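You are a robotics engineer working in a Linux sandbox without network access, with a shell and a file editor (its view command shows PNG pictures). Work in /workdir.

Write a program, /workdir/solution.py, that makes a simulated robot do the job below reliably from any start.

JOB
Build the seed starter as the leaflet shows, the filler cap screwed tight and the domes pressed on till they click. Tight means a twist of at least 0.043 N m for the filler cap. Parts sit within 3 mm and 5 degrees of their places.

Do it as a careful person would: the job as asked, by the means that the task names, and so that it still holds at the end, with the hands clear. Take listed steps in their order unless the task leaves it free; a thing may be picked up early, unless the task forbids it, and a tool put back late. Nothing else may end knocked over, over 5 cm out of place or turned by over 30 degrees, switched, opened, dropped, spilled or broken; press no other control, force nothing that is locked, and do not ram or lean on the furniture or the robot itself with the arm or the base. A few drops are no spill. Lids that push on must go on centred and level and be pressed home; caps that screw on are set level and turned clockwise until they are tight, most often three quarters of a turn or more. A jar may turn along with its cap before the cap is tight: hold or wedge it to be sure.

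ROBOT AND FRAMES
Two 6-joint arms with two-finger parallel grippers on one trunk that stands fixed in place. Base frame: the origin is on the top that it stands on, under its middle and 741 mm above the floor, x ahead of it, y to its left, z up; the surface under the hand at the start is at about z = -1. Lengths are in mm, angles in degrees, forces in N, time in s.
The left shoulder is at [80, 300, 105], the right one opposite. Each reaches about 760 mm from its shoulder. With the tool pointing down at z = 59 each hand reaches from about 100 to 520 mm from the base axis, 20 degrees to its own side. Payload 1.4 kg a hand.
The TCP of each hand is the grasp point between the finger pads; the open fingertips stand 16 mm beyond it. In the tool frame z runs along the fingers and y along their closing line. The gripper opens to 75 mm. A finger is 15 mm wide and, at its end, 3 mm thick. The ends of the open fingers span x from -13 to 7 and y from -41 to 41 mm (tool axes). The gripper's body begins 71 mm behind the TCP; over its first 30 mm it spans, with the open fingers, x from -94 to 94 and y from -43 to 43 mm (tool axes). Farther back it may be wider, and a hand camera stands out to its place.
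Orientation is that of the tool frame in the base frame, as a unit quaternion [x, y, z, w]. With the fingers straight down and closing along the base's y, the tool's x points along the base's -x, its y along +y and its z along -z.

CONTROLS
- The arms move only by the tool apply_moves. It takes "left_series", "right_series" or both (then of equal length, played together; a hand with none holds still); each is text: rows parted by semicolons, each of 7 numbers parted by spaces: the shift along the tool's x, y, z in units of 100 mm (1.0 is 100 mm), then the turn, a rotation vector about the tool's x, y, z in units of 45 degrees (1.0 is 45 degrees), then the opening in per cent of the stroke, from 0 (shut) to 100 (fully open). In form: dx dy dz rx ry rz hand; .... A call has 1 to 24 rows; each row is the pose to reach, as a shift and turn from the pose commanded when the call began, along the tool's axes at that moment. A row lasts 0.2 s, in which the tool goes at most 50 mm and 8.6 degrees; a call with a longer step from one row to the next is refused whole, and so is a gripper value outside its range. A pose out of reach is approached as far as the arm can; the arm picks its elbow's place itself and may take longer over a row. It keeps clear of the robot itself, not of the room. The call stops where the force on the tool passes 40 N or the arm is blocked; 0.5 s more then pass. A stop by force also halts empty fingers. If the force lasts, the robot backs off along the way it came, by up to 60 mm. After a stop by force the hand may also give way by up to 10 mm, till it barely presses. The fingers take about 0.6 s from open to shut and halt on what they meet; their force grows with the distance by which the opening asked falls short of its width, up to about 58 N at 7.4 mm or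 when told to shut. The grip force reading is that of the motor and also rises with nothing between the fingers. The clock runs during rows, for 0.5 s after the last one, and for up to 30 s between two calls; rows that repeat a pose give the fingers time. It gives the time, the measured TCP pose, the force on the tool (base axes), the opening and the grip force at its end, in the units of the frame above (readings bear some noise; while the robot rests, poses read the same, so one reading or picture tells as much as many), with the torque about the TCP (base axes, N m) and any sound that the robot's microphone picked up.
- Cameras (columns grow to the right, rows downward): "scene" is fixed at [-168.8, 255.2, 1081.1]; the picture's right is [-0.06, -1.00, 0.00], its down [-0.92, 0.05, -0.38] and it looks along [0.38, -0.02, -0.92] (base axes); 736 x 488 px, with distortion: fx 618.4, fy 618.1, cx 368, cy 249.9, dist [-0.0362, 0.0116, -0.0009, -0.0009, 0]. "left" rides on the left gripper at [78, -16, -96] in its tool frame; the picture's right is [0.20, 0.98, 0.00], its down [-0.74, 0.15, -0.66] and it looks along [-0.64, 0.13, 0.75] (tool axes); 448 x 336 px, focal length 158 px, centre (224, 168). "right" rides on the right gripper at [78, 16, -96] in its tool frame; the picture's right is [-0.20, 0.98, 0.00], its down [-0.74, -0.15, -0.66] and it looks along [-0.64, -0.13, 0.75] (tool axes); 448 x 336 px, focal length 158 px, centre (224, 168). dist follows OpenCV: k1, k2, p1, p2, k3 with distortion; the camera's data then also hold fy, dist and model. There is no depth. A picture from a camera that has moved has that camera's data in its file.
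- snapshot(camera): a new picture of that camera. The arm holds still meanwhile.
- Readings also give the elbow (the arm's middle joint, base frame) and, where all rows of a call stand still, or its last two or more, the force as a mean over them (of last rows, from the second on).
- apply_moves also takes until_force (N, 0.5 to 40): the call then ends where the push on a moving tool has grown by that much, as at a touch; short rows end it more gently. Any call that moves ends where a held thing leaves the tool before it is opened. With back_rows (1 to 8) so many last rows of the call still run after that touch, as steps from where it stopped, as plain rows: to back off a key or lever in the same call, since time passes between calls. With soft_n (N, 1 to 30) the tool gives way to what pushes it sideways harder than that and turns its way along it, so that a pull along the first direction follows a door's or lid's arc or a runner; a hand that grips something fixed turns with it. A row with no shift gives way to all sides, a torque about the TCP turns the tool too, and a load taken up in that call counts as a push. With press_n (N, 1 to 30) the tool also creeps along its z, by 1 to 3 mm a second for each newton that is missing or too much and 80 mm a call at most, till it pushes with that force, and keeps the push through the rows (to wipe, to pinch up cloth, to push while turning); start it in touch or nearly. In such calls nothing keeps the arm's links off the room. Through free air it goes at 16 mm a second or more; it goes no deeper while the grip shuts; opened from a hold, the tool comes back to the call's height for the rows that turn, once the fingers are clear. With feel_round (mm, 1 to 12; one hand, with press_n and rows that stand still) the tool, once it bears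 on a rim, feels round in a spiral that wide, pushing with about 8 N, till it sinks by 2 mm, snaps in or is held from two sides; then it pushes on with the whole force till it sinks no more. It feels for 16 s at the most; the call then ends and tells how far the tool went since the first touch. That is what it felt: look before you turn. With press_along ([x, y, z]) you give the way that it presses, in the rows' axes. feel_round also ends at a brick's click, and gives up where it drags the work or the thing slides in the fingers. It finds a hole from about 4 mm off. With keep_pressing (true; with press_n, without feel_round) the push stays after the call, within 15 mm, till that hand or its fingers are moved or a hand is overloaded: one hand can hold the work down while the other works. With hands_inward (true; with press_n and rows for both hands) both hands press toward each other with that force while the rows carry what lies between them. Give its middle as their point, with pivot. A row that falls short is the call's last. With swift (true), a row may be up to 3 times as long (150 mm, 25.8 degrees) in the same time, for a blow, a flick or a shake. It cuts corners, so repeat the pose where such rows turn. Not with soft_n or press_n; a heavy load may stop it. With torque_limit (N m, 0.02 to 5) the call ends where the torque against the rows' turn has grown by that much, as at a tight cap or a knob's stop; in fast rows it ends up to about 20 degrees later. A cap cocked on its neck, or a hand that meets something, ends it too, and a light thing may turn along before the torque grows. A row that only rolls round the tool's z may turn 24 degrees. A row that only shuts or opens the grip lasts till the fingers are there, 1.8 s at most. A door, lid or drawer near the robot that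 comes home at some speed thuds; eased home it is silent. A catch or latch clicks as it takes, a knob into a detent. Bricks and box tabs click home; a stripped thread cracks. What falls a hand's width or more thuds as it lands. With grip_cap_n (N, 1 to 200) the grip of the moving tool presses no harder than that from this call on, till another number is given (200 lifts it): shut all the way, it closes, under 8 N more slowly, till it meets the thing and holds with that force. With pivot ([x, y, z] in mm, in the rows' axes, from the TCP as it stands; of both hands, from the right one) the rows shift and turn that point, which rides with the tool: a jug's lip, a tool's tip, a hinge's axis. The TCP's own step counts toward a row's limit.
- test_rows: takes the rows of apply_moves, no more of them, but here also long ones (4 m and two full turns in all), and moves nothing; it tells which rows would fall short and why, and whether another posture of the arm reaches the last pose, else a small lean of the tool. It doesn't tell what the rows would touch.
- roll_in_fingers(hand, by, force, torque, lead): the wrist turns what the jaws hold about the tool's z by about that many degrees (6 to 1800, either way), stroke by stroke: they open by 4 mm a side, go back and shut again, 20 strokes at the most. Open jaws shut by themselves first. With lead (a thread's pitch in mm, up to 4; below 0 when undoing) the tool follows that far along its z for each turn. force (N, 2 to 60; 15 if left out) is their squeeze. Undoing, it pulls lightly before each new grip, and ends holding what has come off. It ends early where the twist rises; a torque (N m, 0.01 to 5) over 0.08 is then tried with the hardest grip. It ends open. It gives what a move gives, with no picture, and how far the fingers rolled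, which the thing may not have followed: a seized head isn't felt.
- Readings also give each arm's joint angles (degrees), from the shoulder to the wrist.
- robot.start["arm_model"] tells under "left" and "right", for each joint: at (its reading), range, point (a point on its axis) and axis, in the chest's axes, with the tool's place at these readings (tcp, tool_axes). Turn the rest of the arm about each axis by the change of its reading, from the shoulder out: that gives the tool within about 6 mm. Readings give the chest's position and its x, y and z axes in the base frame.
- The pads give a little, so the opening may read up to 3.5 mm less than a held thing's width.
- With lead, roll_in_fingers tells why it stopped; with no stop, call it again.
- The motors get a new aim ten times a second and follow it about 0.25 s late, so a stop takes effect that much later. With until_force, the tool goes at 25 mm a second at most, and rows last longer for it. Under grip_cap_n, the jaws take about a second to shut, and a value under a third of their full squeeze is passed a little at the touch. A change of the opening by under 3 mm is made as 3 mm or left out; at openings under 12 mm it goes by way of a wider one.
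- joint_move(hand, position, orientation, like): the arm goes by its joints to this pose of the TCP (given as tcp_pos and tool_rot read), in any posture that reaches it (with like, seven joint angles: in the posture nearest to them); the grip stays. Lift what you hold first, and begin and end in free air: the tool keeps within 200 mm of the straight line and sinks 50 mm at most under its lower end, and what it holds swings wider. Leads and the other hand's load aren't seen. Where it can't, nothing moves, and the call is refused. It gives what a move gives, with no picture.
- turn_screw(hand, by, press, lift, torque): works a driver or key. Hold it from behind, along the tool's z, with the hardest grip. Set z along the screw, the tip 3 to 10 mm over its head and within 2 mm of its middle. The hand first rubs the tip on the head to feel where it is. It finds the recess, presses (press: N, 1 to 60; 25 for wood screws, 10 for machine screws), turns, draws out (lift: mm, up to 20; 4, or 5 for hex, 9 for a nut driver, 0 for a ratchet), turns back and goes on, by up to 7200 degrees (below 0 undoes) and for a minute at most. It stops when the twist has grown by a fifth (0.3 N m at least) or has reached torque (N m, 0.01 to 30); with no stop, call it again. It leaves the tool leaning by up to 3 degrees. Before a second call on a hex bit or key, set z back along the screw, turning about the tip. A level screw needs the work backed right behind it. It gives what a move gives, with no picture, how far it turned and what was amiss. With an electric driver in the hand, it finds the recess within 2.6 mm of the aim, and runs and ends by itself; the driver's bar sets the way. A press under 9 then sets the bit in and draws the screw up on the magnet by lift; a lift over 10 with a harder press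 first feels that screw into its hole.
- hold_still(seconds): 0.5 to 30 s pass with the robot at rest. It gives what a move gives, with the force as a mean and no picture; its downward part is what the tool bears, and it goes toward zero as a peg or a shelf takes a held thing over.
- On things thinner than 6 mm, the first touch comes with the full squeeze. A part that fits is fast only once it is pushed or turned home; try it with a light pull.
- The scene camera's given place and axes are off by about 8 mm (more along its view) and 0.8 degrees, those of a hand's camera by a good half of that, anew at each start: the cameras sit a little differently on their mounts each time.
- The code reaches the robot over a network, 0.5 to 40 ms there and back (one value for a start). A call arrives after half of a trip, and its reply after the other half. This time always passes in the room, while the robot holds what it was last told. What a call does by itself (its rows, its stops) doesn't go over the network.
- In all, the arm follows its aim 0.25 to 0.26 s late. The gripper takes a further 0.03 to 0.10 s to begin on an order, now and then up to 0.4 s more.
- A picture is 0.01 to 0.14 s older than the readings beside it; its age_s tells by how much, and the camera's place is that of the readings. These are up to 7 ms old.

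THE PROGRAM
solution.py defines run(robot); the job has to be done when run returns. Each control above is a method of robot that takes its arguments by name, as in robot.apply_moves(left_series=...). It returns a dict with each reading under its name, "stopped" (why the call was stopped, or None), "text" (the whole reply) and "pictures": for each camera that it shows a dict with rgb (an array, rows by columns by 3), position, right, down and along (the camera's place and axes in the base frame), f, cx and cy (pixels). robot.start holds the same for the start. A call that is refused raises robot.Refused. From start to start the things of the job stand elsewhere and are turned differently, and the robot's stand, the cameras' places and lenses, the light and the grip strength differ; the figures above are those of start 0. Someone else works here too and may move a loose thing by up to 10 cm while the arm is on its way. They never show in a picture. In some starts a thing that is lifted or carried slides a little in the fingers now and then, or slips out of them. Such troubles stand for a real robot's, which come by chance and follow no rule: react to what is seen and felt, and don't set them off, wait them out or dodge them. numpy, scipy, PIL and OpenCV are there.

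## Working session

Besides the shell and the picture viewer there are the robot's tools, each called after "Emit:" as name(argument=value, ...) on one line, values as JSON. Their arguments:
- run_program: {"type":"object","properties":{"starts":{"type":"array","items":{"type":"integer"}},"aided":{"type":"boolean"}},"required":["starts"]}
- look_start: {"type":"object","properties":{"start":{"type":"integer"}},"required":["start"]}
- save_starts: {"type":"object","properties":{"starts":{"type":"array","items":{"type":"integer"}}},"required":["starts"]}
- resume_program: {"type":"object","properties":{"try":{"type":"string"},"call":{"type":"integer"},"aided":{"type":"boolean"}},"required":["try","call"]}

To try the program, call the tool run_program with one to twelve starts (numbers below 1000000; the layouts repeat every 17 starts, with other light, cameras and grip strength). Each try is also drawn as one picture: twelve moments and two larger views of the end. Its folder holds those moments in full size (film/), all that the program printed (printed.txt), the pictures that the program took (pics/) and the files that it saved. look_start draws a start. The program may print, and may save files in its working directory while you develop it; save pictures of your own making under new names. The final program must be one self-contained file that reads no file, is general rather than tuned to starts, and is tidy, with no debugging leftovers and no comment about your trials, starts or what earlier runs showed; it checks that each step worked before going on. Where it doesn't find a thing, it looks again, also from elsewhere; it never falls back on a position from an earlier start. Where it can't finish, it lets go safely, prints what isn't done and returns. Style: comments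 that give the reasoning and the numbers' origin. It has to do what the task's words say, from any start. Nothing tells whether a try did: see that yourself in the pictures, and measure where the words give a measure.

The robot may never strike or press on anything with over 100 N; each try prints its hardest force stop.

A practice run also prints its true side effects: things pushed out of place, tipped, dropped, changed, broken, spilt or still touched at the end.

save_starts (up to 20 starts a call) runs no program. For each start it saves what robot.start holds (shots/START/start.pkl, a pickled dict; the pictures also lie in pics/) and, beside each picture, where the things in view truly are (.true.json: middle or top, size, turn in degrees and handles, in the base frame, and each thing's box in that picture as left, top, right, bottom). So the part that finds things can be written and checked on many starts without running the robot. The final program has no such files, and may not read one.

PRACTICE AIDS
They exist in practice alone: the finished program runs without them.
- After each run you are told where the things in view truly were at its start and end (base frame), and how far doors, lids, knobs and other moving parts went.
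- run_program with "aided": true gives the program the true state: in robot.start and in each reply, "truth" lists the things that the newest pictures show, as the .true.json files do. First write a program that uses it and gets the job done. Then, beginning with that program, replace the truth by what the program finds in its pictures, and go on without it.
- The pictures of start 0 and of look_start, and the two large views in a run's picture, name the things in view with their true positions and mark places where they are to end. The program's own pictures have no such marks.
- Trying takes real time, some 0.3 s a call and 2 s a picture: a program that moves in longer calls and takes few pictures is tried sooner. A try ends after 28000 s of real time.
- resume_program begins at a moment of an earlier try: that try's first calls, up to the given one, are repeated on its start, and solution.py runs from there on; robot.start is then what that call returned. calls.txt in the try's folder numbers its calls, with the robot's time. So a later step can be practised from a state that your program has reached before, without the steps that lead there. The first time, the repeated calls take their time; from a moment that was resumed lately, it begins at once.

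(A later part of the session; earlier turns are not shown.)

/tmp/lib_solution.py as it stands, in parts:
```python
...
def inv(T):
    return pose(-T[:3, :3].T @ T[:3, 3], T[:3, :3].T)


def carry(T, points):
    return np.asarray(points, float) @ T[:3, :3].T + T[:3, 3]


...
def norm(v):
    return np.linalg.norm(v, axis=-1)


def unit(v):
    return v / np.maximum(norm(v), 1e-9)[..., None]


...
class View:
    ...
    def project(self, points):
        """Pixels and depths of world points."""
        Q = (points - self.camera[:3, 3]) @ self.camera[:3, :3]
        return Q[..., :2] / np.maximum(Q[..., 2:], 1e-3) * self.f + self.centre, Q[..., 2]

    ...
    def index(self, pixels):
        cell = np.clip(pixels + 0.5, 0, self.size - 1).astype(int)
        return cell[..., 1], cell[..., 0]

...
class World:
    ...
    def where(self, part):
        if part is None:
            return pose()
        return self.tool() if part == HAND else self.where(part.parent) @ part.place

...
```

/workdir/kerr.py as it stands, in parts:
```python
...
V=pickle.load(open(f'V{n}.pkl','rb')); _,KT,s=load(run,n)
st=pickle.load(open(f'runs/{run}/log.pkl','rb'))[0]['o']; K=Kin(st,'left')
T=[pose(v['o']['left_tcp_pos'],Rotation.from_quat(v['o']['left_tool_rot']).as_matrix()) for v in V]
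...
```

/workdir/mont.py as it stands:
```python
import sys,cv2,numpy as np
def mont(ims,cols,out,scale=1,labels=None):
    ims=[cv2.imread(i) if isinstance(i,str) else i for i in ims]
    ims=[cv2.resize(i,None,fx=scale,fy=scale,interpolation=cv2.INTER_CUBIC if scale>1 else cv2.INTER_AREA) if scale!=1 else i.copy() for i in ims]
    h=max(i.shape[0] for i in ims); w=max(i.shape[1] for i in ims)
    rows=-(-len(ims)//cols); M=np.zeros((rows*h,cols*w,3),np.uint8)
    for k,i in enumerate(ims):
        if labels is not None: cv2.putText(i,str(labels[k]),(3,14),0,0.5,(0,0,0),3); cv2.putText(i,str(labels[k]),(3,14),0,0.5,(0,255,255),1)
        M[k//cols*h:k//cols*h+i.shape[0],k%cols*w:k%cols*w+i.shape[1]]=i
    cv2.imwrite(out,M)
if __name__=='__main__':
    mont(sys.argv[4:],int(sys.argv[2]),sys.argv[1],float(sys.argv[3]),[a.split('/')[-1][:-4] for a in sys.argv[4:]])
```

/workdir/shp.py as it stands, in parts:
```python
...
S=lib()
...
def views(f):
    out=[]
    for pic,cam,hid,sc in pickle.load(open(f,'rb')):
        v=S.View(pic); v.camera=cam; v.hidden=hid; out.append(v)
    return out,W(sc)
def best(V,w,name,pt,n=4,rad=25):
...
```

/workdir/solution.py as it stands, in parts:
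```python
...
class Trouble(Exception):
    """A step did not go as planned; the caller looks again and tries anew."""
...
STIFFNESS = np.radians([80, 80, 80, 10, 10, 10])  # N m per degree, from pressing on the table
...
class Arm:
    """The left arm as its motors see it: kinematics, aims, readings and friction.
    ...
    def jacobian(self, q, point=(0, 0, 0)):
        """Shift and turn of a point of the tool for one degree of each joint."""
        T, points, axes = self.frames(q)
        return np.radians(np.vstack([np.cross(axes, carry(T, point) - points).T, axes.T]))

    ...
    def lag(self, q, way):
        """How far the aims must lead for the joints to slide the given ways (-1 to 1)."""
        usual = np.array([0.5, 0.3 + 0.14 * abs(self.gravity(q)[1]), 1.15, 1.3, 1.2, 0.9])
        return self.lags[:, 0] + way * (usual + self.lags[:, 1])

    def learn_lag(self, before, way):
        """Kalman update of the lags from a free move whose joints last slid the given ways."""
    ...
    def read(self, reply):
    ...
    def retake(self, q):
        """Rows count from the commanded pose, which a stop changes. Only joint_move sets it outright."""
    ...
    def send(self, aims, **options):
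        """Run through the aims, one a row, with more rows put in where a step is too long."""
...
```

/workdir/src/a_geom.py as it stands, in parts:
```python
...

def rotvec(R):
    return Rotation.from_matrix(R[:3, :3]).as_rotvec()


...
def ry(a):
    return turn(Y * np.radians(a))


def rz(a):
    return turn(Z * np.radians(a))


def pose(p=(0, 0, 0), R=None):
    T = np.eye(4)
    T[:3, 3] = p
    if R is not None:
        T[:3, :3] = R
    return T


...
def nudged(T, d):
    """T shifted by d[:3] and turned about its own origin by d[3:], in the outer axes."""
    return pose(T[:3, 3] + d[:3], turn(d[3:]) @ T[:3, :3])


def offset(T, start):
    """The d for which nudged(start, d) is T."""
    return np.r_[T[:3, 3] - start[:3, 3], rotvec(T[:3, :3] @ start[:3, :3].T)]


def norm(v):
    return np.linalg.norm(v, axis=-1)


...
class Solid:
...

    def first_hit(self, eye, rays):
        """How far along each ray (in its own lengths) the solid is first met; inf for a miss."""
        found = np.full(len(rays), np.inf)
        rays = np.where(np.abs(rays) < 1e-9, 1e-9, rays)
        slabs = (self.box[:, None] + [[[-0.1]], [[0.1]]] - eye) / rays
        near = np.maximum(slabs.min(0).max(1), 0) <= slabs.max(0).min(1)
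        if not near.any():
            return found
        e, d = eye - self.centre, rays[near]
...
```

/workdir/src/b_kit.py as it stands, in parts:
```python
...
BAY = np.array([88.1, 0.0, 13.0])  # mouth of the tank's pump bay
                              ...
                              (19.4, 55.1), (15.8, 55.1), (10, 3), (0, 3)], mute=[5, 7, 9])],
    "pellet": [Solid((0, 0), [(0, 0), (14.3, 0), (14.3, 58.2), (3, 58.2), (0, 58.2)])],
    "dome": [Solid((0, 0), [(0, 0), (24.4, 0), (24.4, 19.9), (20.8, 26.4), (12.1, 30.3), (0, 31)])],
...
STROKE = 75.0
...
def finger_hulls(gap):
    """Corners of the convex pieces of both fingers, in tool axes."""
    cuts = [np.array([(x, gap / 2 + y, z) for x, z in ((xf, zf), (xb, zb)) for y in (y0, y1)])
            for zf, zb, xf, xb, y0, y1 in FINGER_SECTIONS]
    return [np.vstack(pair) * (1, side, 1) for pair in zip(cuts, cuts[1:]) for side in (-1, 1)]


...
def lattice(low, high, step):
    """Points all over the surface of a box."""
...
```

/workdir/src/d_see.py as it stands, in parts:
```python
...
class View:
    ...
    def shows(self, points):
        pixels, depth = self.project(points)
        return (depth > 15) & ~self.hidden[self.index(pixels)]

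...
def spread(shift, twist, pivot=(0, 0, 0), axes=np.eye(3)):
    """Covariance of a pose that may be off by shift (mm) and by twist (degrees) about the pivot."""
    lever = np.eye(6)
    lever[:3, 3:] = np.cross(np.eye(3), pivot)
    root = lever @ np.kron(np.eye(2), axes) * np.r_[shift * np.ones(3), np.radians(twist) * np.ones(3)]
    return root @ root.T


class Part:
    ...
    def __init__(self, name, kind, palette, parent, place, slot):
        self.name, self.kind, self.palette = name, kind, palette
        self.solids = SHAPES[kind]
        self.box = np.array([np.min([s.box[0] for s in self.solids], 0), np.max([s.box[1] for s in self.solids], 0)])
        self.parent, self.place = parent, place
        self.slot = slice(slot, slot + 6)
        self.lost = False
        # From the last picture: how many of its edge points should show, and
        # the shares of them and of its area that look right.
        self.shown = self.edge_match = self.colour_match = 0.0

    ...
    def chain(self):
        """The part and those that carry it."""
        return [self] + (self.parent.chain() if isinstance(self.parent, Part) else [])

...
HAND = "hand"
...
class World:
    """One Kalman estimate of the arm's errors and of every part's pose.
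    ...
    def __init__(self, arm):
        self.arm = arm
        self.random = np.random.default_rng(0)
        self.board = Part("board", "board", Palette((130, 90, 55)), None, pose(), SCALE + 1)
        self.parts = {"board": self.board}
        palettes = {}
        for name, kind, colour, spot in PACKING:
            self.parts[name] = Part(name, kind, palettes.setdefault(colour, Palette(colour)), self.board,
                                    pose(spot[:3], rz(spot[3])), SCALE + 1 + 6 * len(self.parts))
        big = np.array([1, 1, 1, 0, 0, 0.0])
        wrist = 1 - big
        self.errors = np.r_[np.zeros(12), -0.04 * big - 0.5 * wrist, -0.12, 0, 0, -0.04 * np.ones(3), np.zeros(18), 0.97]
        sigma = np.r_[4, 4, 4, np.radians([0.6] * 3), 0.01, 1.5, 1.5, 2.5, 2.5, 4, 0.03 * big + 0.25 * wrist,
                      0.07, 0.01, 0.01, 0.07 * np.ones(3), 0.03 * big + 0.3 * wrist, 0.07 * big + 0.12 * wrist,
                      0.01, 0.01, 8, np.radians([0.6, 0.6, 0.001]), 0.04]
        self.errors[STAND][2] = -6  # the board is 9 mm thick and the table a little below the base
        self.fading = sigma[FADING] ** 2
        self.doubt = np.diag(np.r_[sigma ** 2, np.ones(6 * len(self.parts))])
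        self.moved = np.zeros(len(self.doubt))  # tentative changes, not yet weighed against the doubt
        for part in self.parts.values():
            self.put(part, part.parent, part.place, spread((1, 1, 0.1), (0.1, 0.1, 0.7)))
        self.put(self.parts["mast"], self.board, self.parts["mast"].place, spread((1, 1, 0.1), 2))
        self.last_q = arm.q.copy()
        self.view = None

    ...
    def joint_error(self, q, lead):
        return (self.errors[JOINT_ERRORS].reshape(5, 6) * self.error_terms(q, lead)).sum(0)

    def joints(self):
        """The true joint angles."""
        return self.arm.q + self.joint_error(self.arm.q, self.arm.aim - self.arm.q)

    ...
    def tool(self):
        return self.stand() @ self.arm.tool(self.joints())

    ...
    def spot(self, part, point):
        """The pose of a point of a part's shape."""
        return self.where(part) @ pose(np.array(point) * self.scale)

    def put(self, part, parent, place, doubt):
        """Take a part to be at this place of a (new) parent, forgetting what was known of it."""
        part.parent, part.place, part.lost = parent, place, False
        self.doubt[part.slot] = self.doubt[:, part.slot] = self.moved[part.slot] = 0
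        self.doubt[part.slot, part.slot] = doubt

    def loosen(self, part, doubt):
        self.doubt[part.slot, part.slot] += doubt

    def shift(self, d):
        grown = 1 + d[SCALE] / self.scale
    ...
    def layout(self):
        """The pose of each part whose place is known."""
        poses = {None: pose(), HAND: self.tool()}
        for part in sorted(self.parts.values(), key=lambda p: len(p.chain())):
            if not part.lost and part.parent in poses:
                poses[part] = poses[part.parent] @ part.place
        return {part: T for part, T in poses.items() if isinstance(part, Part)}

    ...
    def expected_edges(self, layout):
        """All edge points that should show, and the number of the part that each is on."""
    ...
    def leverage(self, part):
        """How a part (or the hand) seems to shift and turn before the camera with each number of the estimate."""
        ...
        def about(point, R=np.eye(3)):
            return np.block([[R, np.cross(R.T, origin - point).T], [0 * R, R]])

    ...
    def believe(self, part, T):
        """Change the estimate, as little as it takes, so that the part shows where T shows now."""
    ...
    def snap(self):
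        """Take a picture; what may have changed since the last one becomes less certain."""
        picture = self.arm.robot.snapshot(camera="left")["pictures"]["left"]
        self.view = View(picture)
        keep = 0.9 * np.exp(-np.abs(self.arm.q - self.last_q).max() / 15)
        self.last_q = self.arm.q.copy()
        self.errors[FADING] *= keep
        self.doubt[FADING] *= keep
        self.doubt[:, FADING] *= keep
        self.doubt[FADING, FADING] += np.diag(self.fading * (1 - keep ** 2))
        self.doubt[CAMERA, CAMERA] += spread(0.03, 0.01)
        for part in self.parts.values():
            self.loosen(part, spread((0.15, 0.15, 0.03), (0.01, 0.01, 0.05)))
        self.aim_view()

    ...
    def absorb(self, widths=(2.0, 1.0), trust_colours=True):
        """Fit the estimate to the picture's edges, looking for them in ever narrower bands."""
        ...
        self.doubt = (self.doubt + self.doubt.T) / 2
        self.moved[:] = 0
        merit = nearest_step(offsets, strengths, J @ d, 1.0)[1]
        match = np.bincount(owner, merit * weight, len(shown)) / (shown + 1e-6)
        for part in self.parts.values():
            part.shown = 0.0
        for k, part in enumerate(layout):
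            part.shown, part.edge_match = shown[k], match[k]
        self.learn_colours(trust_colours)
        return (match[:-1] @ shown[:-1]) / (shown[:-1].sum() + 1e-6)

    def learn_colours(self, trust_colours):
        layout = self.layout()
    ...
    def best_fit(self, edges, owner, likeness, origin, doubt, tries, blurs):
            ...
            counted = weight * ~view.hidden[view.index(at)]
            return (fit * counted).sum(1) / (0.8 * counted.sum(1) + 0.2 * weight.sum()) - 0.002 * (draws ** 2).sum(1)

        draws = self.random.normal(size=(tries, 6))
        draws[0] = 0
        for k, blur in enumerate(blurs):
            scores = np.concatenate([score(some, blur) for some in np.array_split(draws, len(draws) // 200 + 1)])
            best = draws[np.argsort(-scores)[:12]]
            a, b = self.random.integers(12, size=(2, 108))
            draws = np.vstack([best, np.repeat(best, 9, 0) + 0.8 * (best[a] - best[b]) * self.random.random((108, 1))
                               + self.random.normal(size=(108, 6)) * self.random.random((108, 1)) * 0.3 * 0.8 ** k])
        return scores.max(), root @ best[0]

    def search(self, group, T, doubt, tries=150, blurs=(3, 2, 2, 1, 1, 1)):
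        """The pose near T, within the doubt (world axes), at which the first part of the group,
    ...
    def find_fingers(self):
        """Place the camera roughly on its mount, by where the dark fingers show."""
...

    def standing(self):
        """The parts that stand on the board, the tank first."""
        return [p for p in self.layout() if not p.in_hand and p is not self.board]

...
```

View /workdir/v/a.png

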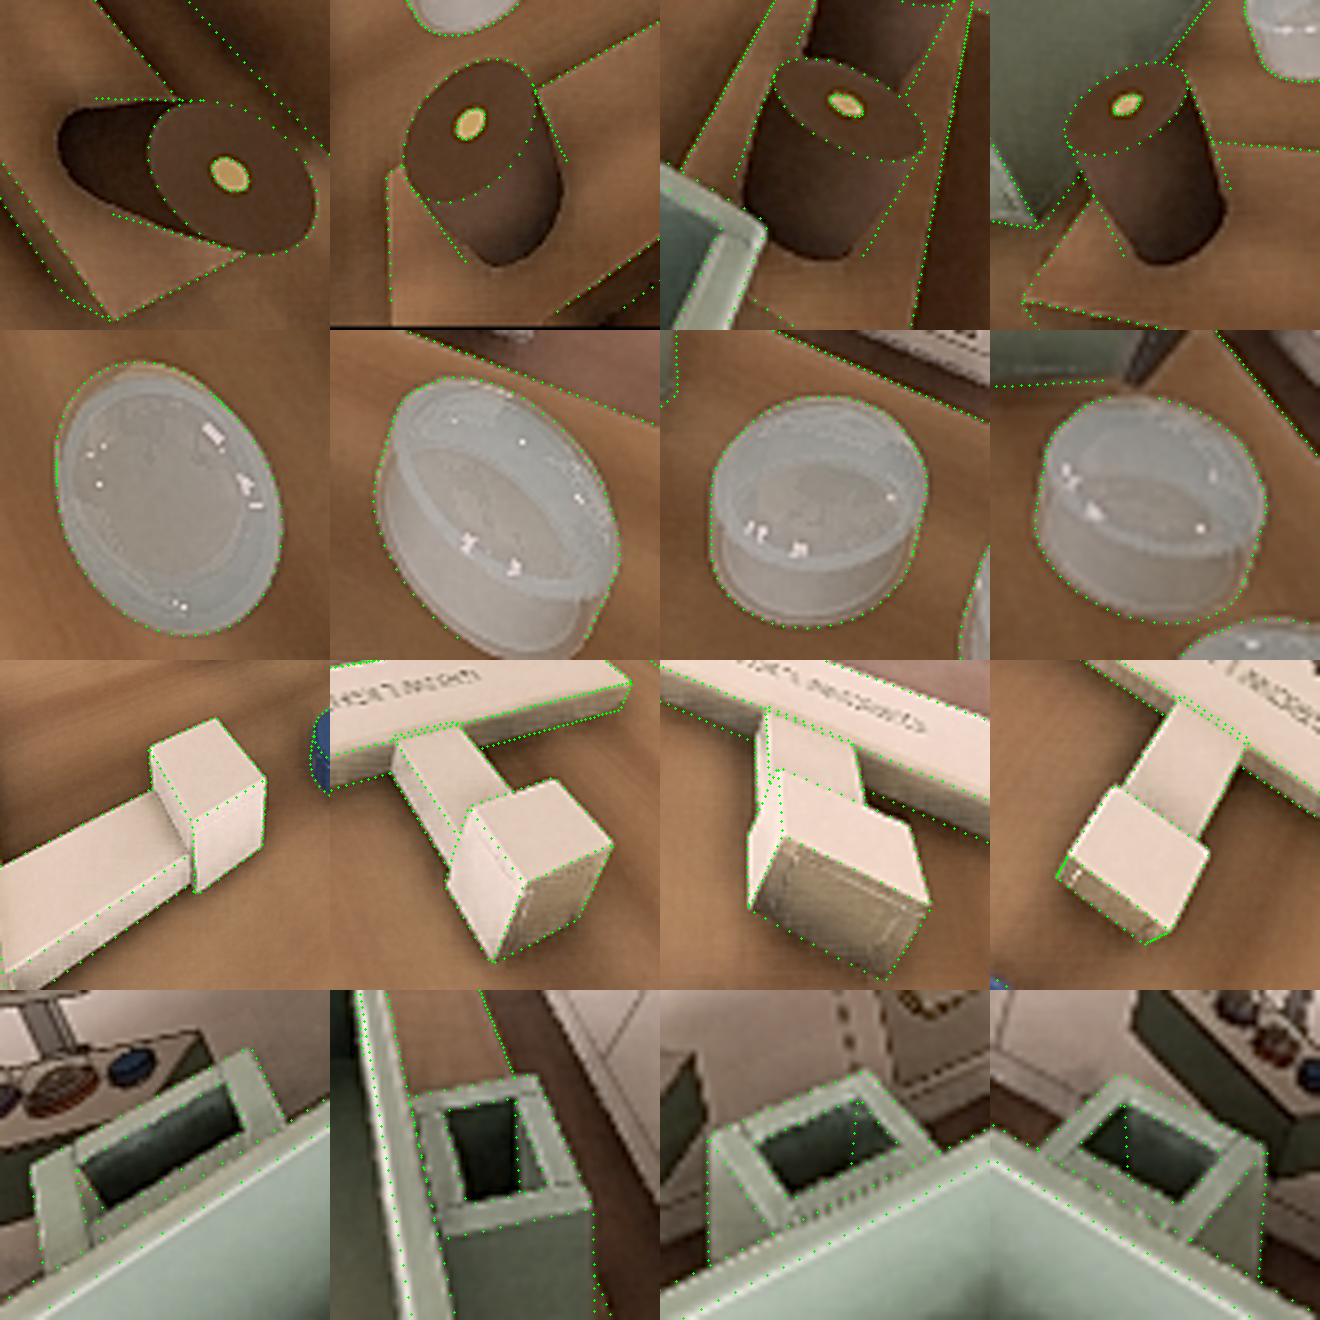

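```bash
cd /workdir && cat >> vote.py <<'E'
def sil(V,Ts,sc,rr,zz,maxd=260):
    R,Zz=np.meshgrid(rr,zz); acc=np.zeros(R.shape); n=np.zeros(R.shape)+1e-9
    for v,TT in zip(V,Ts):
      for T in TT:
        d=v.project(T[:3,3]+T[:3,2]*zz.mean())[1]
        e=S.carry(S.inv(T),v.camera[:3,3])/sc; a0=np.arctan2(e[1],e[0])
        if d<20 or d>maxd or S.norm(e[:2])<0.5*abs(e[2]-zz.mean()): continue
        for sg in (-1,1):
            t=a0+sg*np.arccos(R/S.norm(e[:2]))
            f=lambda z:v.project(S.carry(T,np.stack([R*np.cos(t),R*np.sin(t),z],-1)*sc))[0]
            p=f(Zz); nn=S.unit(f(Zz+.1)-p)[...,::-1]*(1,-1)
            g=S.norm(cv2.remap(v.image,(p+.4*nn).astype('f4'),None,cv2.INTER_CUBIC)-cv2.remap(v.image,(p-.4*nn).astype('f4'),None,cv2.INTER_CUBIC))
            ok=~v.hidden[v.index(p)]/d**2
            acc+=ok*g/(g+25); n+=ok
    A=acc/n
    return [(float(z),round(float(rr[a.argmax()]),1),round(float(a.max()),2)) for z,a in zip(zz,A)]
E
cat > t.py <<'E'
from vote import *
V,w=views('views2.pkl')
print(sil(V,[[w.where(w.parts[f'pellet {i}']) for i in (1,2,3)]]*len(V),w.scale,np.arange(8,18,.1),np.arange(18,60,3.)))
E
python t.py
```

```text
[(18.0, 11.9, 0.38), (21.0, 12.1, 0.38), (24.0, 12.4, 0.37), (27.0, 12.6, 0.37), (30.0, 13.0, 0.38), (33.0, 13.3, 0.38), (36.0, 13.6, 0.4), (39.0, 14.0, 0.43), (42.0, 14.1, 0.44), (45.0, 14.1, 0.44), (48.0, 14.2, 0.44), (51.0, 14.2, 0.4), (54.0, 14.1, 0.38), (57.0, 14.1, 0.37)]
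```

```bash
cd /workdir && python - <<'E'
s=open('/workdir/src/b_kit.py').read()
s=s.replace("[(0, 0), (14.3, 0), (14.3, 58.2), (3, 58.2), (0, 58.2)]","[(0, 0), (10.1, 0), (14.1, 40.5), (14.2, 58.2), (3, 58.2), (0, 58.2)], mute=[2]")
s+='''

# The gripper's body, its motor, the camera and the camera's bracket.
BODY = np.vstack([lattice((-84, -48, -110), (10, 48, -68), 24), lattice((-80, -36, -200), (-8, 36, -110), 30),
                  lattice((58, -38, -122), (98, 6, -76), 22), lattice((10, -30, -150), (60, 10, -110), 40)])


def hand_points(gap):
    """Points all over the hand, in tool axes, for keeping it clear of things."""
    t = np.linspace(0, 1, 4, endpoint=False)[:, None, None]
    return np.vstack([BODY] + [(h[:4] + t * (h[4:] - h[:4])).reshape(-1, 3) for h in finger_hulls(gap)])
'''
open('/workdir/src/b_kit.py','w').write(s)
s=open('/workdir/src/a_geom.py').read()
s=s.replace('''    def first_hit(self''','''    def distance(self, points):
        """How far points are from the solid, taken as its widest ring at all heights; below 0 inside."""
        def beside(half):
            d = np.abs(p[:, :2]) - half
            return norm(p[:, :2]) - half[0] if self.round else norm(np.maximum(d, 0)) + np.minimum(d.max(1), 0)

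        p = points - self.centre
        side = beside(self.box[1, :2] - self.centre[:2])
        over = np.maximum(self.box[0, 2] - p[:, 2], p[:, 2] - self.box[1, 2])
        d = np.hypot(np.maximum(side, 0), np.maximum(over, 0)) + np.minimum(np.maximum(side, over), 0)
        if not self.round and len(self.rings) > 4:
            d = np.maximum(d, np.minimum(-beside(self.rings[-2, :2]), p[:, 2] - self.rings[-1, 2]))
        return d

    def first_hit(self''')
s=s.replace('''def rotvec(R):
    return Rotation.from_matrix(R[:3, :3]).as_rotvec()''','''def rotvec(R):
    return cv2.Rodrigues(np.ascontiguousarray(R[:3, :3]))[0].ravel()''')
s=s.replace('''def norm(v):''','''def raised(T, mm):
    return pose(mm * Z) @ T


def norm(v):''')
open('/workdir/src/a_geom.py','w').write(s)
s=open('/workdir/src/d_see.py').read()
i=s.index("    def standing(self)")
s=s[:i]+'''    def family(self, part):
        """The part and all that it carries."""
        return [p for p in self.layout() if part in p.chain()]

    def realign(self, part, doubt):
        """Line a part up with the picture, coarse to fine, as far as its place is in doubt."""
        group = [p for p in self.family(part) if p is not self.board]
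        start = T = self.where(group[0])
        reach = min(100, norm(part.box[1] - part.box[0]) / 2)
        blur = np.sqrt(np.trace(doubt[:3, :3]) + reach ** 2 * np.trace(doubt[3:, 3:]))
        score = 0
        for wide, tries, blurs in ((15, 1500, (12, 12, 8, 8, 5, 3, 2)), (4, 300, (5, 3, 3, 2, 2, 1, 1)),
                                   (1.5, 150, (3, 2, 2, 1, 1, 1))):
            if blur > wide:
                score, T = self.search(group, T, doubt, tries, blurs)
                doubt, blur = doubt * (wide / blur) ** 2, wide
        if score > 0.45 and score > self.search(group, start, doubt, 1, (1,))[0] + 0.03:
            self.believe(group[0], T)

    def look(self, first=False):
        """Take a picture and bring the estimate up to date. Returns the share of edges that fit."""
        self.snap()
        if first:
            self.find_fingers()
        self.realign(self.board, 2 * self.apparent_doubt(self.board))
        for part, T in self.layout().items():
            if part is not self.board and part.stirred and self.view.shows(carry(T, part.points * self.scale)).any():
                self.realign(part, 2 * self.apparent_doubt(part))
        return self.absorb((3, 2, 1.4, 1), trust_colours=False) if first else self.absorb()

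    def apparent_doubt(self, part):
        H = self.leverage(part)
        return H @ self.doubt @ H.T
'''
s=s.replace('''        self.parent, self.place = parent, place
        self.slot''','''        points = np.vstack([s.edges[:, 0] for s in self.solids])
        self.points = points[np.unique((points // 9).astype(int), axis=0, return_index=True)[1]]
        self.parent, self.place = parent, place
        self.slot''')
s=s.replace('''        self.lost = False
        # From''','''        self.lost = False
        self.stirred = False  # may have been moved since it was last seen
        # From''')
s=s.replace('''    def loosen(self, part, doubt):
        self.doubt[part.slot, part.slot] += doubt
''','''    def loosen(self, part, doubt):
        self.doubt[part.slot, part.slot] += doubt
        part.stirred = True
''')
s=s.replace("part.parent, part.place, part.lost = parent, place, False","part.parent, part.place, part.lost, part.stirred = parent, place, False, True")
s=s.replace("            self.loosen(part, spread((0.15, 0.15, 0.03), (0.01, 0.01, 0.05)))","            self.doubt[part.slot, part.slot] += spread((0.15, 0.15, 0.02), (0.01, 0.01, 0.05))")
s=s.replace('''        self.learn_colours(trust_colours)
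''','''        self.learn_colours(trust_colours)
        for part in layout:
            part.stirred &= not part.seen
''')
s=s.replace('''        self.last_q = arm.q.copy()
        self.view = None''','''        for part in self.parts.values():
            part.stirred = False
        self.last_q = arm.q.copy()
        self.view = None''')
open('/workdir/src/d_see.py','w').write(s)
E
cat > src/e_move.py <<'E'
# ---------------------------------------------------------------- moving about

DOWN = np.diag([-1.0, 1, -1])
SHOULDER = np.eye(6)[1]
# From small steps of each joint in free air: the least that it moves once it
# slips, and the scatter of where it then stops (degrees).
LEAST_STEP = np.array([0.3, 0.35, 0.7, 0.2, 0.2, 0.3])
SCATTER = np.array([0.12, 0.2, 0.25, 0.12, 0.08, 0.15])


def hand_pose(point, heading=0, tilt=0):
    """A tool pose in a part's axes. At heading 0 the fingers close along x and the
    camera is in front; tilt swings the fingertips from straight down toward the back."""
    return pose(point, rz(90 + heading) @ ry(-tilt) @ DOWN)


def eased(n):
    """n fractions of a way, setting off and arriving gently."""
    return (1 - np.cos(np.pi * np.arange(1, n + 1) / n)) / 2


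class Mover:
    """Moves the hand in the world's axes. Joint angles here are the true ones, not the readings."""

    def __init__(self, robot):
        self.arm = Arm(robot)
        self.world = World(self.arm)

    @property
    def held(self):
        return next((part for part in self.world.parts.values() if part.parent == HAND), None)

    def solve(self, T, seed=None):
        return self.arm.solve(inv(self.world.stand()) @ T, seed)

    def room(self, q):
        return -np.inf if q is None else self.arm.room(q - self.world.joint_error(q, 0))

    def reach(self, T, seed=None):
        q = self.solve(T, seed)
        if self.room(q) < 0.5:
            raise Trouble("the pose is out of reach")
        return q

    def extent(self):
        """Points all over the hand and what it holds, in tool axes."""
        points = hand_points(self.arm.gap)
        if self.held:
            points = np.vstack([points, carry(self.held.place, self.held.points * self.world.scale)])
        return points

    def clearance(self, tools, points, ignore=()):
        """For each tool pose, how far its points are from everything that stands about."""
        world = self.world
        P = np.concatenate([carry(T, points) for T in tools])
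        on_board = carry(inv(world.where(world.board)), P)
        # The leaflet leans back behind the board. The arm's own foot, and the camera pole with its base, are round.
        leaflet = np.maximum(0.89 * (112 * world.scale + 0.51 * on_board[:, 2] - on_board[:, 1]), on_board[:, 2] - 280)
        pole = norm(P[:, :2])
        d = np.min([leaflet, norm(P[:, :2] - self.arm.points[0, :2]) - 62, P[:, 2] + 9 * world.scale,
                    pole - 30, np.maximum(pole - 70, P[:, 2] - 110)], 0)
        for part, T in world.layout().items():
            if not part.in_hand and part not in ignore:
                local = carry(inv(T), P) / world.scale
                near = ((local > part.box[0] - 45) & (local < part.box[1] + 45)).all(1)
                for solid in part.solids if near.any() else ():
                    d[near] = np.minimum(d[near], solid.distance(local[near]) * world.scale)
        return np.minimum(d.reshape(len(tools), -1).min(1), 40)

    def aim_for(self, q, way):
        lead = self.arm.lag(q, way)
        return q - self.world.joint_error(q, lead) + lead

    def follow(self, path, free=True, rest=2):
        """Go through joint angles, one a row. A joint that need not move keeps its aim, and so stays stuck."""
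        arm = self.arm
        if not arm.aim_known:
            arm.retake(arm.q)
        before, at, aim, way, aims = arm.q, self.world.joints(), arm.aim, np.zeros(6), []
        for q in path:
            moving = np.abs(q - at) > 0.04
            way, at = np.where(moving, np.sign(q - at), way), np.where(moving, q, at)
            aim = np.where(moving, self.aim_for(at, way), aim)
            aims.append(aim)
        arm.send(aims + [aim] * rest)
        if free:
            arm.learn_lag(before, way)

    def glide(self, goal, step=6.0, free=True):
        """Move the tool in a straight line, by about step mm a row."""
        start, q = self.world.tool(), self.world.joints()
        d = offset(goal, start)
        path = []
        for t in eased(3 + int(max(norm(d[:3]), 200 * norm(d[3:])) / step)):
            q = self.reach(nudged(start, t * d), q)
            path.append(q)
        self.follow(path, free)

    def route(self, q0, q1, margin):
        """The straight way in the joints, with the shoulder raised wherever something is near. None if that fails."""
        stand, points = self.world.stand(), self.extent()

        def clear(angles):
            return self.clearance([stand @ self.arm.tool(q) for q in angles], points)

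        n = 3 + int(np.abs((q1 - q0) / [2.5, 2.5, 2.5, 4, 4, 6]).max())
        line = np.linspace(q0, q1, n)
        have = clear(line)
        need = np.min([np.full(n, margin), have[0] + 4 * np.arange(n), have[-1] + 4 * np.arange(n)[::-1]], 0)
        lift = np.zeros(n)
        while (low := have < need).any():
            lift[low] += 2
            if lift.max() > 50:
                return None
            have[low] = clear(line[low] - np.outer(lift[low], SHOULDER))
        # One smooth arch over all the humps.
        for _ in range(n * n):
            lift[1:-1] = np.maximum(lift[1:-1], (lift[:-2] + lift[2:]) / 2)
        path = np.vstack([q0, line - np.outer(np.r_[lift[1], lift[1:-1], lift[-2]], SHOULDER), q1])
        return path if (clear(path[1:-1]) > need - 5).all() and min(map(self.room, path)) > 0 else None

    def travel(self, goal, margin=22):
        """Take the hand to a pose in free air, round whatever is in the way."""
        q0, q1 = self.world.joints(), self.reach(goal)
        path = self.route(q0, q1, margin)
        if path is None:
            # Drawn in and raised, the hand passes in front of the tallest things.
            stops = [q0, *(np.r_[q[0], -15, 105, 70, 90, q[5]] for q in (q0, q1)), q1]
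            legs = [self.route(a, b, margin) for a, b in zip(stops, stops[1:])]
            if any(leg is None for leg in legs):
                raise Trouble("there is no free way")
            path = np.vstack(legs)
        far = np.r_[0, np.cumsum(norm(np.diff(path, axis=0) / [5, 5, 5, 6, 6, 6]) + 1e-6)]
        at = eased(3 + int(far[-1] * 1.1)) * far[-1]
        self.follow(np.array([np.interp(at, far, angles) for angles in path.T]).T)

    def settle(self, goal, point=(0, 0, 0), across=1.0, height=1.5, degrees=1.5, tries=8):
        """Bring a point of the tool to where it is at the goal, using as few joints as will do:
        each one that moves adds its scatter. Returns whether it got within the tolerances."""
        allowed = np.r_[across, across, height, np.radians(degrees) * np.ones(3)]
        for left in range(tries, -1, -1):
            miss = offset(goal @ pose(point), self.world.tool() @ pose(point)) / allowed
            if np.abs(miss).max() < 1 or not left:
                return np.abs(miss).max() < 1
            q = self.world.joints()
            J = self.arm.jacobian(q, point) / allowed[:, None]
            options = []
            for chosen in np.indices([2] * 6).reshape(6, -1).T[1:]:
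                step = np.linalg.lstsq(J * chosen, miss, rcond=None)[0] * chosen
                remains = (miss - J @ step) ** 2 + (J * J) @ (chosen * SCATTER ** 2)
                options.append(((remains ** 2).sum(), step))
            step = min(options, key=lambda option: option[0])[1]
            # A step too small to break a joint loose is taken with a run-up.
            run_up = np.sign(step) * 1.5 * LEAST_STEP * (np.abs(step) < 0.8 * LEAST_STEP)
            self.follow([q - run_up] * (3 if run_up.any() else 0) + [q + step])

    def push(self, force, point=(0, 0, 0), rows=4):
        """Lean on what the tool touches, with a force (N, world axes) through a point of the tool.
        Each joint's spring is wound up by its share, so the hand is not driven sideways."""
        q = self.world.joints()
        wound = np.degrees(self.arm.jacobian(q, point)[:3].T) @ force / 1000 / STIFFNESS
        lead = wound + self.arm.lag(q, np.clip(wound / 0.5, -1, 1))
        aim = q - self.world.joint_error(q, lead) + lead
        self.arm.send([self.arm.aim + t * (aim - self.arm.aim) for t in [*eased(rows), 1]])

    def relax(self):
        self.push(np.zeros(3), rows=2)

    def fingers(self, opening, **options):
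        self.arm.opening = np.clip(opening, 0, STROKE)
        self.arm.send([self.arm.aim] * 3, **options)
E
cat > src/z_dev.py <<'E'


# ---- development only
import pickle, time, traceback
np.set_printoptions(precision=1, suppress=True, linewidth=200)
LOG = []
NOTES = []
def note(*a):
    NOTES.append(f"[{len(LOG)}] " + " ".join(f"{x:.2f}" if isinstance(x, float) else str(x) for x in a))
def say(*a):
    note(*a); print(NOTES[-1])
def d6(d): return np.r_[d[:3], np.degrees(d[3:])]
class Recorder:
    def __init__(s, r):
        s.r = r; s.start = r.start; s.Refused = r.Refused
    def __getattr__(s, name):
        def call(**kw):
            o = getattr(s.r, name)(**kw)
            LOG.append(dict(name=name, kw=kw, o=o))
            extra = {k: v for k, v in o.items() if not k.startswith(('left_', 'right_', 'chest', 'left joints', 'right joints')) and k not in ('text', 'truth', 'pictures', 'clock', 'taken') and v is not None}
            if extra and name != 'test_rows': note('EXTRA', name, extra)
            return o
        return call
_look = World.look
def _dev_look(w, *a, **k):
    aim = w.arm.aim.copy()
    m = _look(w, *a, **k)
    lay = w.layout(); e, o = w.expected_edges(lay); parts = list(lay)
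    n = sum(x['name'] == 'snapshot' for x in LOG)
    LOG[-1].update(aim=aim, px=w.view.project(e[:, 0])[0].astype('f4'), camera=w.view.camera, scale=w.scale, tool=w.tool(), hidden=np.packbits(w.view.hidden),
                   state=np.array([0 if not p.seen else 2 if p.in_hand else 1 for p in parts] + [3])[o].astype('u1'), poses={p.name: T for p, T in lay.items()})
    bad = [f'{p.name}:{p.shown:.0f}/{p.edge_match:.2f}/{p.colour_match:.2f}' for p in parts[1:] if p.shown >= 20 and (not p.seen or p.in_hand)]
    note(f'look#{n}', float(m), *bad)
    return m
World.look = _dev_look
_settle = Mover.settle
def _dev_settle(m, goal, point=(0, 0, 0), *a, **k):
    n = len(LOG); f = lambda: d6(offset(goal @ pose(point), m.world.tool() @ pose(point))); d0 = f()
    ok = _settle(m, goal, point, *a, **k)
    note('settle', ok, len(LOG) - n, d0, '->', f())
    return ok
Mover.settle = _dev_settle
_run = run
def run(robot):
    t = time.time()
    try: _run(Recorder(robot))
    except Exception: say(traceback.format_exc()[-900:])
    finally:
        print(len(LOG), 'calls', sum(x['name'] == 'snapshot' for x in LOG), 'pics', round(time.time() - t), 's', 'cpu', round(time.process_time()))
        if not hasattr(robot, 'offline'):
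            pickle.dump((robot.start, LOG), open('log.pkl', 'wb')); open('notes.txt', 'w').write('\n'.join(NOTES) + '\n')
E
cat > ex/e8.py <<'E'
def survey(m):
    w=m.world
    m.arm.retake(m.arm.solve(pose((380,292,135),DOWN)))
    m.follow([m.reach(pose((250,340,160),DOWN))])
    w.put(w.board,None,pose((345,375,0),rz(-90)),spread((25,50,.01),(.01,.01,5)))
    w.look(first=True)
    for p,h,t in [((0,-100,140),70,0),((130,-90,125),10,20),((190,-90,110),-70,0),((40,-90,120),-90,0),((-130,-110,115),-30,15),((-200,-110,105),50,0)]:
        m.travel(w.where(w.board)@hand_pose(p,h,t),30); w.look()
    say('scale',w.scale*250,w.errors[7:12],w.errors[:3],-w.errors[38])
def pick(m,part,G,opening,force,up):
    w=m.world
    m.arm.opening=opening
    m.travel(w.where(part)@G@pose((0,0,-40))); w.look()
    m.glide(w.where(part)@G@pose((0,0,-20))); w.look()
    m.glide(w.where(part)@G); m.settle(w.where(part)@G); w.look()
    m.fingers(0,grip_cap_n=force); say('gap',m.arm.gap,m.arm.reply['left_grasp_force'])
    m.fingers(0); say('gap',m.arm.gap,m.arm.reply['left_grasp_force'])
    w.put(part,HAND,inv(G),spread((2,.3,2),(.5,4,1.5),-inv(G)[:3,3]))
    m.glide(raised(w.tool(),up)); w.look(); say('in hand',d6(offset(inv(part.place),G)))
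def run(robot):
    m=Mover(robot); w=m.world; survey(m); s=w.scale
    pump=w.parts['pump']; tank=w.parts['tank']
    pick(m,pump,hand_pose((0,0,56*s),0,0),35,25,30)
    mouth=lambda h: raised(w.spot(tank,BAY),h)@inv(pump.place)
    m.travel(mouth(80)); w.look()
    m.glide(mouth(6)); w.look()
    for k in range(4):
        m.settle(mouth(4+k%2*5),pump.place[:3,3],.4,1.5,1.2,12); w.look()
    m.settle(mouth(3),pump.place[:3,3],.4,1.5,1.2,12)
    q=w.joints(); J=m.arm.jacobian(q,pump.place[:3,3])
    m.follow([q+SHOULDER*t*-14/J[2,1] for t in eased(5)],False); say('dip',d6(offset(w.where(pump),w.spot(tank,BAY))))
    w.look(); say('dip',d6(offset(w.where(pump),w.spot(tank,BAY))))
    m.relax(); T=w.where(pump); m.fingers(26); w.put(pump,tank,inv(w.where(tank))@T,spread(1,2))
    m.glide(w.tool()@pose((0,0,-60))); w.look(); say('end',d6(offset(w.where(pump),w.spot(tank,BAY))))
    say(m.arm.lags.T*10)
E
cat > mk.sh <<'E'
#!/bin/bash
# mk.sh files... : dev build
cd /workdir; for f in "$@" src/z_dev.py; do cat $f; echo; echo; done > solution.py; python -m py_compile solution.py
E
chmod +x mk.sh; ./mk.sh src/[a-e]_*.py ex/e8.py; python - <<'E'
import cv2,numpy as np
for a in (1e-7,1e-6,1e-5,2e-5,1e-4): print(a,cv2.Rodrigues(cv2.Rodrigues(np.array([a,0,0.]))[0])[0].ravel())
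E
```

```text
1e-07 [0. 0. 0.]
1e-06 [0. 0. 0.]
1e-05 [0. 0. 0.]
2e-05 [2.00000008e-05 0.00000000e+00 0.00000000e+00]
0.0001 [9.99999997e-05 0.00000000e+00 0.00000000e+00]
```

Emit:
run_program(starts=[0])

```text
start 0: the program ran to its end; ended at 3 s after 3 calls; force stops 0; side effects: none; picture: runs/011_start0/film.png
truly, at the start (base frame, mm): mini pump middle [218.0, 509.0, 38.0], turned -94.0 degrees; pod deck middle [216.0, 327.0, 23.0], turned -94.0 degrees; yellow pod basket middle [192.0, 152.0, 36.0], turned -94.0 degrees; peat pellet middle [282.0, 145.0, 35.0], turned -94.0 degrees; purple pod basket middle [187.0, 89.0, 36.0], turned -94.0 degrees; peat pellet middle [278.0, 82.0, 35.0], turned -94.0 degrees; orange pod basket middle [183.0, 26.0, 36.0], turned -94.0 degrees; peat pellet middle [273.0, 20.0, 35.0], turned -94.0 degrees; lamp mast middle [409.0, 495.0, 103.0], turned -94.0 degrees; lamp head middle [320.0, 591.0, 21.0], turned 176.0 degrees; filler cap middle [304.0, 503.0, 15.0], turned -94.0 degrees; pod dome middle [373.0, 139.0, 22.0], turned -94.0 degrees; pod dome middle [368.0, 76.0, 22.0], turned -94.0 degrees; pod dome middle [363.0, 13.0, 22.0], turned -94.0 degrees; planter tank middle [364.0, 316.0, 43.0], turned -94.0 degrees; guest tray leaflet middle [527.0, -247.0, 132.0], turned -94.0 degrees
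truly, at the end (base frame, mm): mini pump middle [218.0, 509.0, 38.0], turned -94.0 degrees; pod deck middle [216.0, 327.0, 23.0], turned -94.0 degrees; yellow pod basket middle [192.0, 152.0, 36.0], turned -94.0 degrees; peat pellet middle [282.0, 145.0, 35.0], turned -94.0 degrees; purple pod basket middle [187.0, 89.0, 36.0], turned -94.0 degrees; peat pellet middle [278.0, 82.0, 35.0], turned -94.0 degrees; orange pod basket middle [183.0, 26.0, 36.0], turned -94.0 degrees; peat pellet middle [273.0, 20.0, 35.0], turned -94.0 degrees; lamp mast middle [409.0, 495.0, 103.0], turned -94.0 degrees; lamp head middle [320.0, 591.0, 21.0], turned 176.0 degrees; filler cap middle [304.0, 503.0, 15.0], turned -94.0 degrees; pod dome middle [373.0, 139.0, 22.0], turned -94.0 degrees; pod dome middle [368.0, 76.0, 22.0], turned -94.0 degrees; pod dome middle [363.0, 13.0, 22.0], turned -94.0 degrees; guest tray leaflet middle [527.0, -247.0, 132.0], turned -94.0 degrees; planter tank middle [364.0, 316.0, 43.0], turned -94.0 degrees
[3] a, **k)
  File "solution.py", line 1013, in look
    self.realign(self.board, 2 * self.apparent_doubt(self.board))
    ~~~~~~~~~~~~^^^^^^^^^^^^^^^^^^^^^^^^^^^^^^^^^^^^^^^^^^^^^^^^^
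  File "solution.py", line 1005, in realign
    if score > 0.45 and score > self.search(group, start, doubt, 1, (1,))[0] + 0.03:
                                ~~~~~~~~~~~^^^^^^^^^^^^^^^^^^^^^^^^^^^^^^
  File "solution.py", line 975, in search
    score, d = self.best_fit(edges[keep], owner[keep], likeness, T[:3, 3], doubt, tries, blurs)
               ~~~~~~~~~~~~~^^^^^^^^^^^^^^^^^^^^^^^^^^^^^^^^^^^^^^^^^^^^^^^^^^^^^^^^^^^^^^^^^^^
  File "solution.py", line 955, in best_fit
    draws = np.vstack([best, np.repeat(best, 9, 0) + 0.8 * (best[a] - best[b]) * self.random.random((108, 1))
                                                            ~~~~^^^
IndexError: index 8 is out of bounds for axis 0 with size 1

3 calls 1 pics 3 s cpu 1
```

```bash
cd /workdir && python - <<'E'
s=open('/workdir/src/d_see.py').read()
s=s.replace('''            a, b = self.random.integers(12, size=(2, 108))
            draws = np.vstack([best, np.repeat(best, 9, 0) + 0.8 * (best[a] - best[b]) * self.random.random((108, 1))''','''            a, b, c = best[self.random.integers(len(best), size=(3, 108))]
            draws = np.vstack([best, a + 0.8 * (b - c) * self.random.random((108, 1))''')
open('/workdir/src/d_see.py','w').write(s)
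E
./mk.sh src/[a-e]_*.py ex/e8.py
cat > ov.py <<'E'
"""ov.py RUN n n n [-z scale] [-c x0,y0,x1,y1] [-raw] [-k cols]: overlays of looks"""
import sys,glob,pickle,cv2,numpy as np
from mont import mont
def load(run): return pickle.load(open(glob.glob(f'runs/{run}*/log.pkl' if '_' not in run else f'runs/{run}/log.pkl')[0],'rb'))
if __name__=='__main__':
    a=sys.argv[1:]
    def opt(k,d):
        if k in a: i=a.index(k); v=a[i+1]; del a[i:i+2]; return v
        return d
    z=float(opt('-z',1)); c=list(map(int,opt('-c','0,0,448,336').split(','))); raw='-raw' in a and not a.remove('-raw')
    cols=int(opt('-k',max(1,int(1400/((c[2]-c[0])*z)))))
    V=[x for x in load(a[0])[1] if x['name']=='snapshot']; ims=[]; ns=[]
    for n in a[1:]: ns+=list(range(int(n.split('-')[0]),int(n.split('-')[-1])+1))
    ns=[n for n in ns if n<=len(V)]
    for n in ns:
        x=V[n-1]; im=list(x['o']['pictures'].values())[0]['rgb'][::-1,::-1,::-1][c[1]:c[3],c[0]:c[2]]
        im=cv2.resize(np.ascontiguousarray(im),None,fx=z,fy=z,interpolation=cv2.INTER_CUBIC)
        im=np.clip(255*(im/255.)**0.8,0,255).astype('u1')
        if 'px' in x and not raw:
            for p,s in zip((np.array([447,335])-x['px']-c[:2]+.5)*z-.5,x['state']):
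                if abs(p).max()<3000: cv2.circle(im,tuple(np.round(p).astype(int).tolist()),int(z>=3),[(0,0,255),(0,255,0),(255,0,255),(255,255,0)][s],-1)
        ims.append(im)
    mont(ims,min(cols,len(ims)),'v/a.png',1,ns)
E
```

```text
(no output)
```

Emit:
run_program(starts=[0])

```text
start 0: the program ran to its end; ended at 126 s after 87 calls; force stops 0; side effects: none; picture: runs/012_start0/film.png
truly, at the start (base frame, mm): mini pump middle [218.0, 509.0, 38.0], turned -94.0 degrees; pod deck middle [216.0, 327.0, 23.0], turned -94.0 degrees; yellow pod basket middle [192.0, 152.0, 36.0], turned -94.0 degrees; peat pellet middle [282.0, 145.0, 35.0], turned -94.0 degrees; purple pod basket middle [187.0, 89.0, 36.0], turned -94.0 degrees; peat pellet middle [278.0, 82.0, 35.0], turned -94.0 degrees; orange pod basket middle [183.0, 26.0, 36.0], turned -94.0 degrees; peat pellet middle [273.0, 20.0, 35.0], turned -94.0 degrees; lamp mast middle [409.0, 495.0, 103.0], turned -94.0 degrees; lamp head middle [320.0, 591.0, 21.0], turned 176.0 degrees; filler cap middle [304.0, 503.0, 15.0], turned -94.0 degrees; pod dome middle [373.0, 139.0, 22.0], turned -94.0 degrees; pod dome middle [368.0, 76.0, 22.0], turned -94.0 degrees; pod dome middle [363.0, 13.0, 22.0], turned -94.0 degrees; planter tank middle [364.0, 316.0, 43.0], turned -94.0 degrees; guest tray leaflet middle [527.0, -247.0, 132.0], turned -94.0 degrees
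truly, at the end (base frame, mm): mini pump middle [346.0, 234.0, 44.0], turned -95.0 degrees; pod deck middle [216.0, 327.0, 23.0], turned -94.0 degrees; yellow pod basket middle [192.0, 152.0, 36.0], turned -94.0 degrees; peat pellet middle [282.0, 145.0, 35.0], turned -94.0 degrees; purple pod basket middle [187.0, 89.0, 36.0], turned -94.0 degrees; peat pellet middle [278.0, 82.0, 35.0], turned -94.0 degrees; orange pod basket middle [183.0, 26.0, 36.0], turned -94.0 degrees; peat pellet middle [273.0, 20.0, 35.0], turned -94.0 degrees; lamp mast middle [409.0, 495.0, 103.0], turned -94.0 degrees; lamp head middle [320.0, 591.0, 21.0], turned 176.0 degrees; filler cap middle [304.0, 503.0, 15.0], turned -94.0 degrees; pod dome middle [373.0, 139.0, 22.0], turned -94.0 degrees; pod dome middle [368.0, 76.0, 22.0], turned -94.0 degrees; pod dome middle [363.0, 13.0, 22.0], turned -94.0 degrees; planter tank middle [364.0, 316.0, 43.0], turned -94.0 degrees; guest tray leaflet middle [527.0, -247.0, 132.0], turned -94.0 degrees
[15] scale 237.03 [ 0.3 -0.1 -0.8 -0.2 -2.6] [ 6.6 -4.1 -1.4] 9.66
[22] gap 11.60 25.10
[23] gap 11.60 25.60
[25] in hand [-0.1 -2.8 -1.7 -0.8 -0.  -0.5]
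[82] dip [-2.4 -0.  -6.5  0.   1.5 -0.8]
[83] dip [-1.8 -0.5 -6.7 -0.   1.4 -1.1]
[87] end [-1.3 -1.1 -6.6 -1.4  0.1 -0.7]
[87] [[-0.3 -3.1 -3.2  1.  -0.4  1.5]
 [-2.   1.3 -0.3 -1.9 -2.1 -1.2]]
87 calls 19 pics 142 s cpu 8
```

```bash
cd /workdir && cat runs/012_start0/notes.txt; python ov.py 012 10 11 12 17 18 19 -z 2 -c 110,80,340,300
```

```text
cat: runs/012_start0/notes.txt: No such file or directory
Traceback (most recent call last):
  File "/workdir/ov.py", line 12, in <module>
    V=[x for x in load(a[0])[1] if x['name']=='snapshot']; ims=[]; ns=[]
                  ~~~~^^^^^^
  File "/workdir/ov.py", line 4, in load
    def load(run): return pickle.load(open(glob.glob(f'runs/{run}*/log.pkl' if '_' not in run else f'runs/{run}/log.pkl')[0],'rb'))
                                           ~~~~~~~~~~~~~~~~~~~~~~~~~~~~~~~~~~~~~~~~~~~~~~~~~~~~~~~~~~~~~~~~~~~~~~~~~~~~~~^^^
IndexError: list index out of range
```

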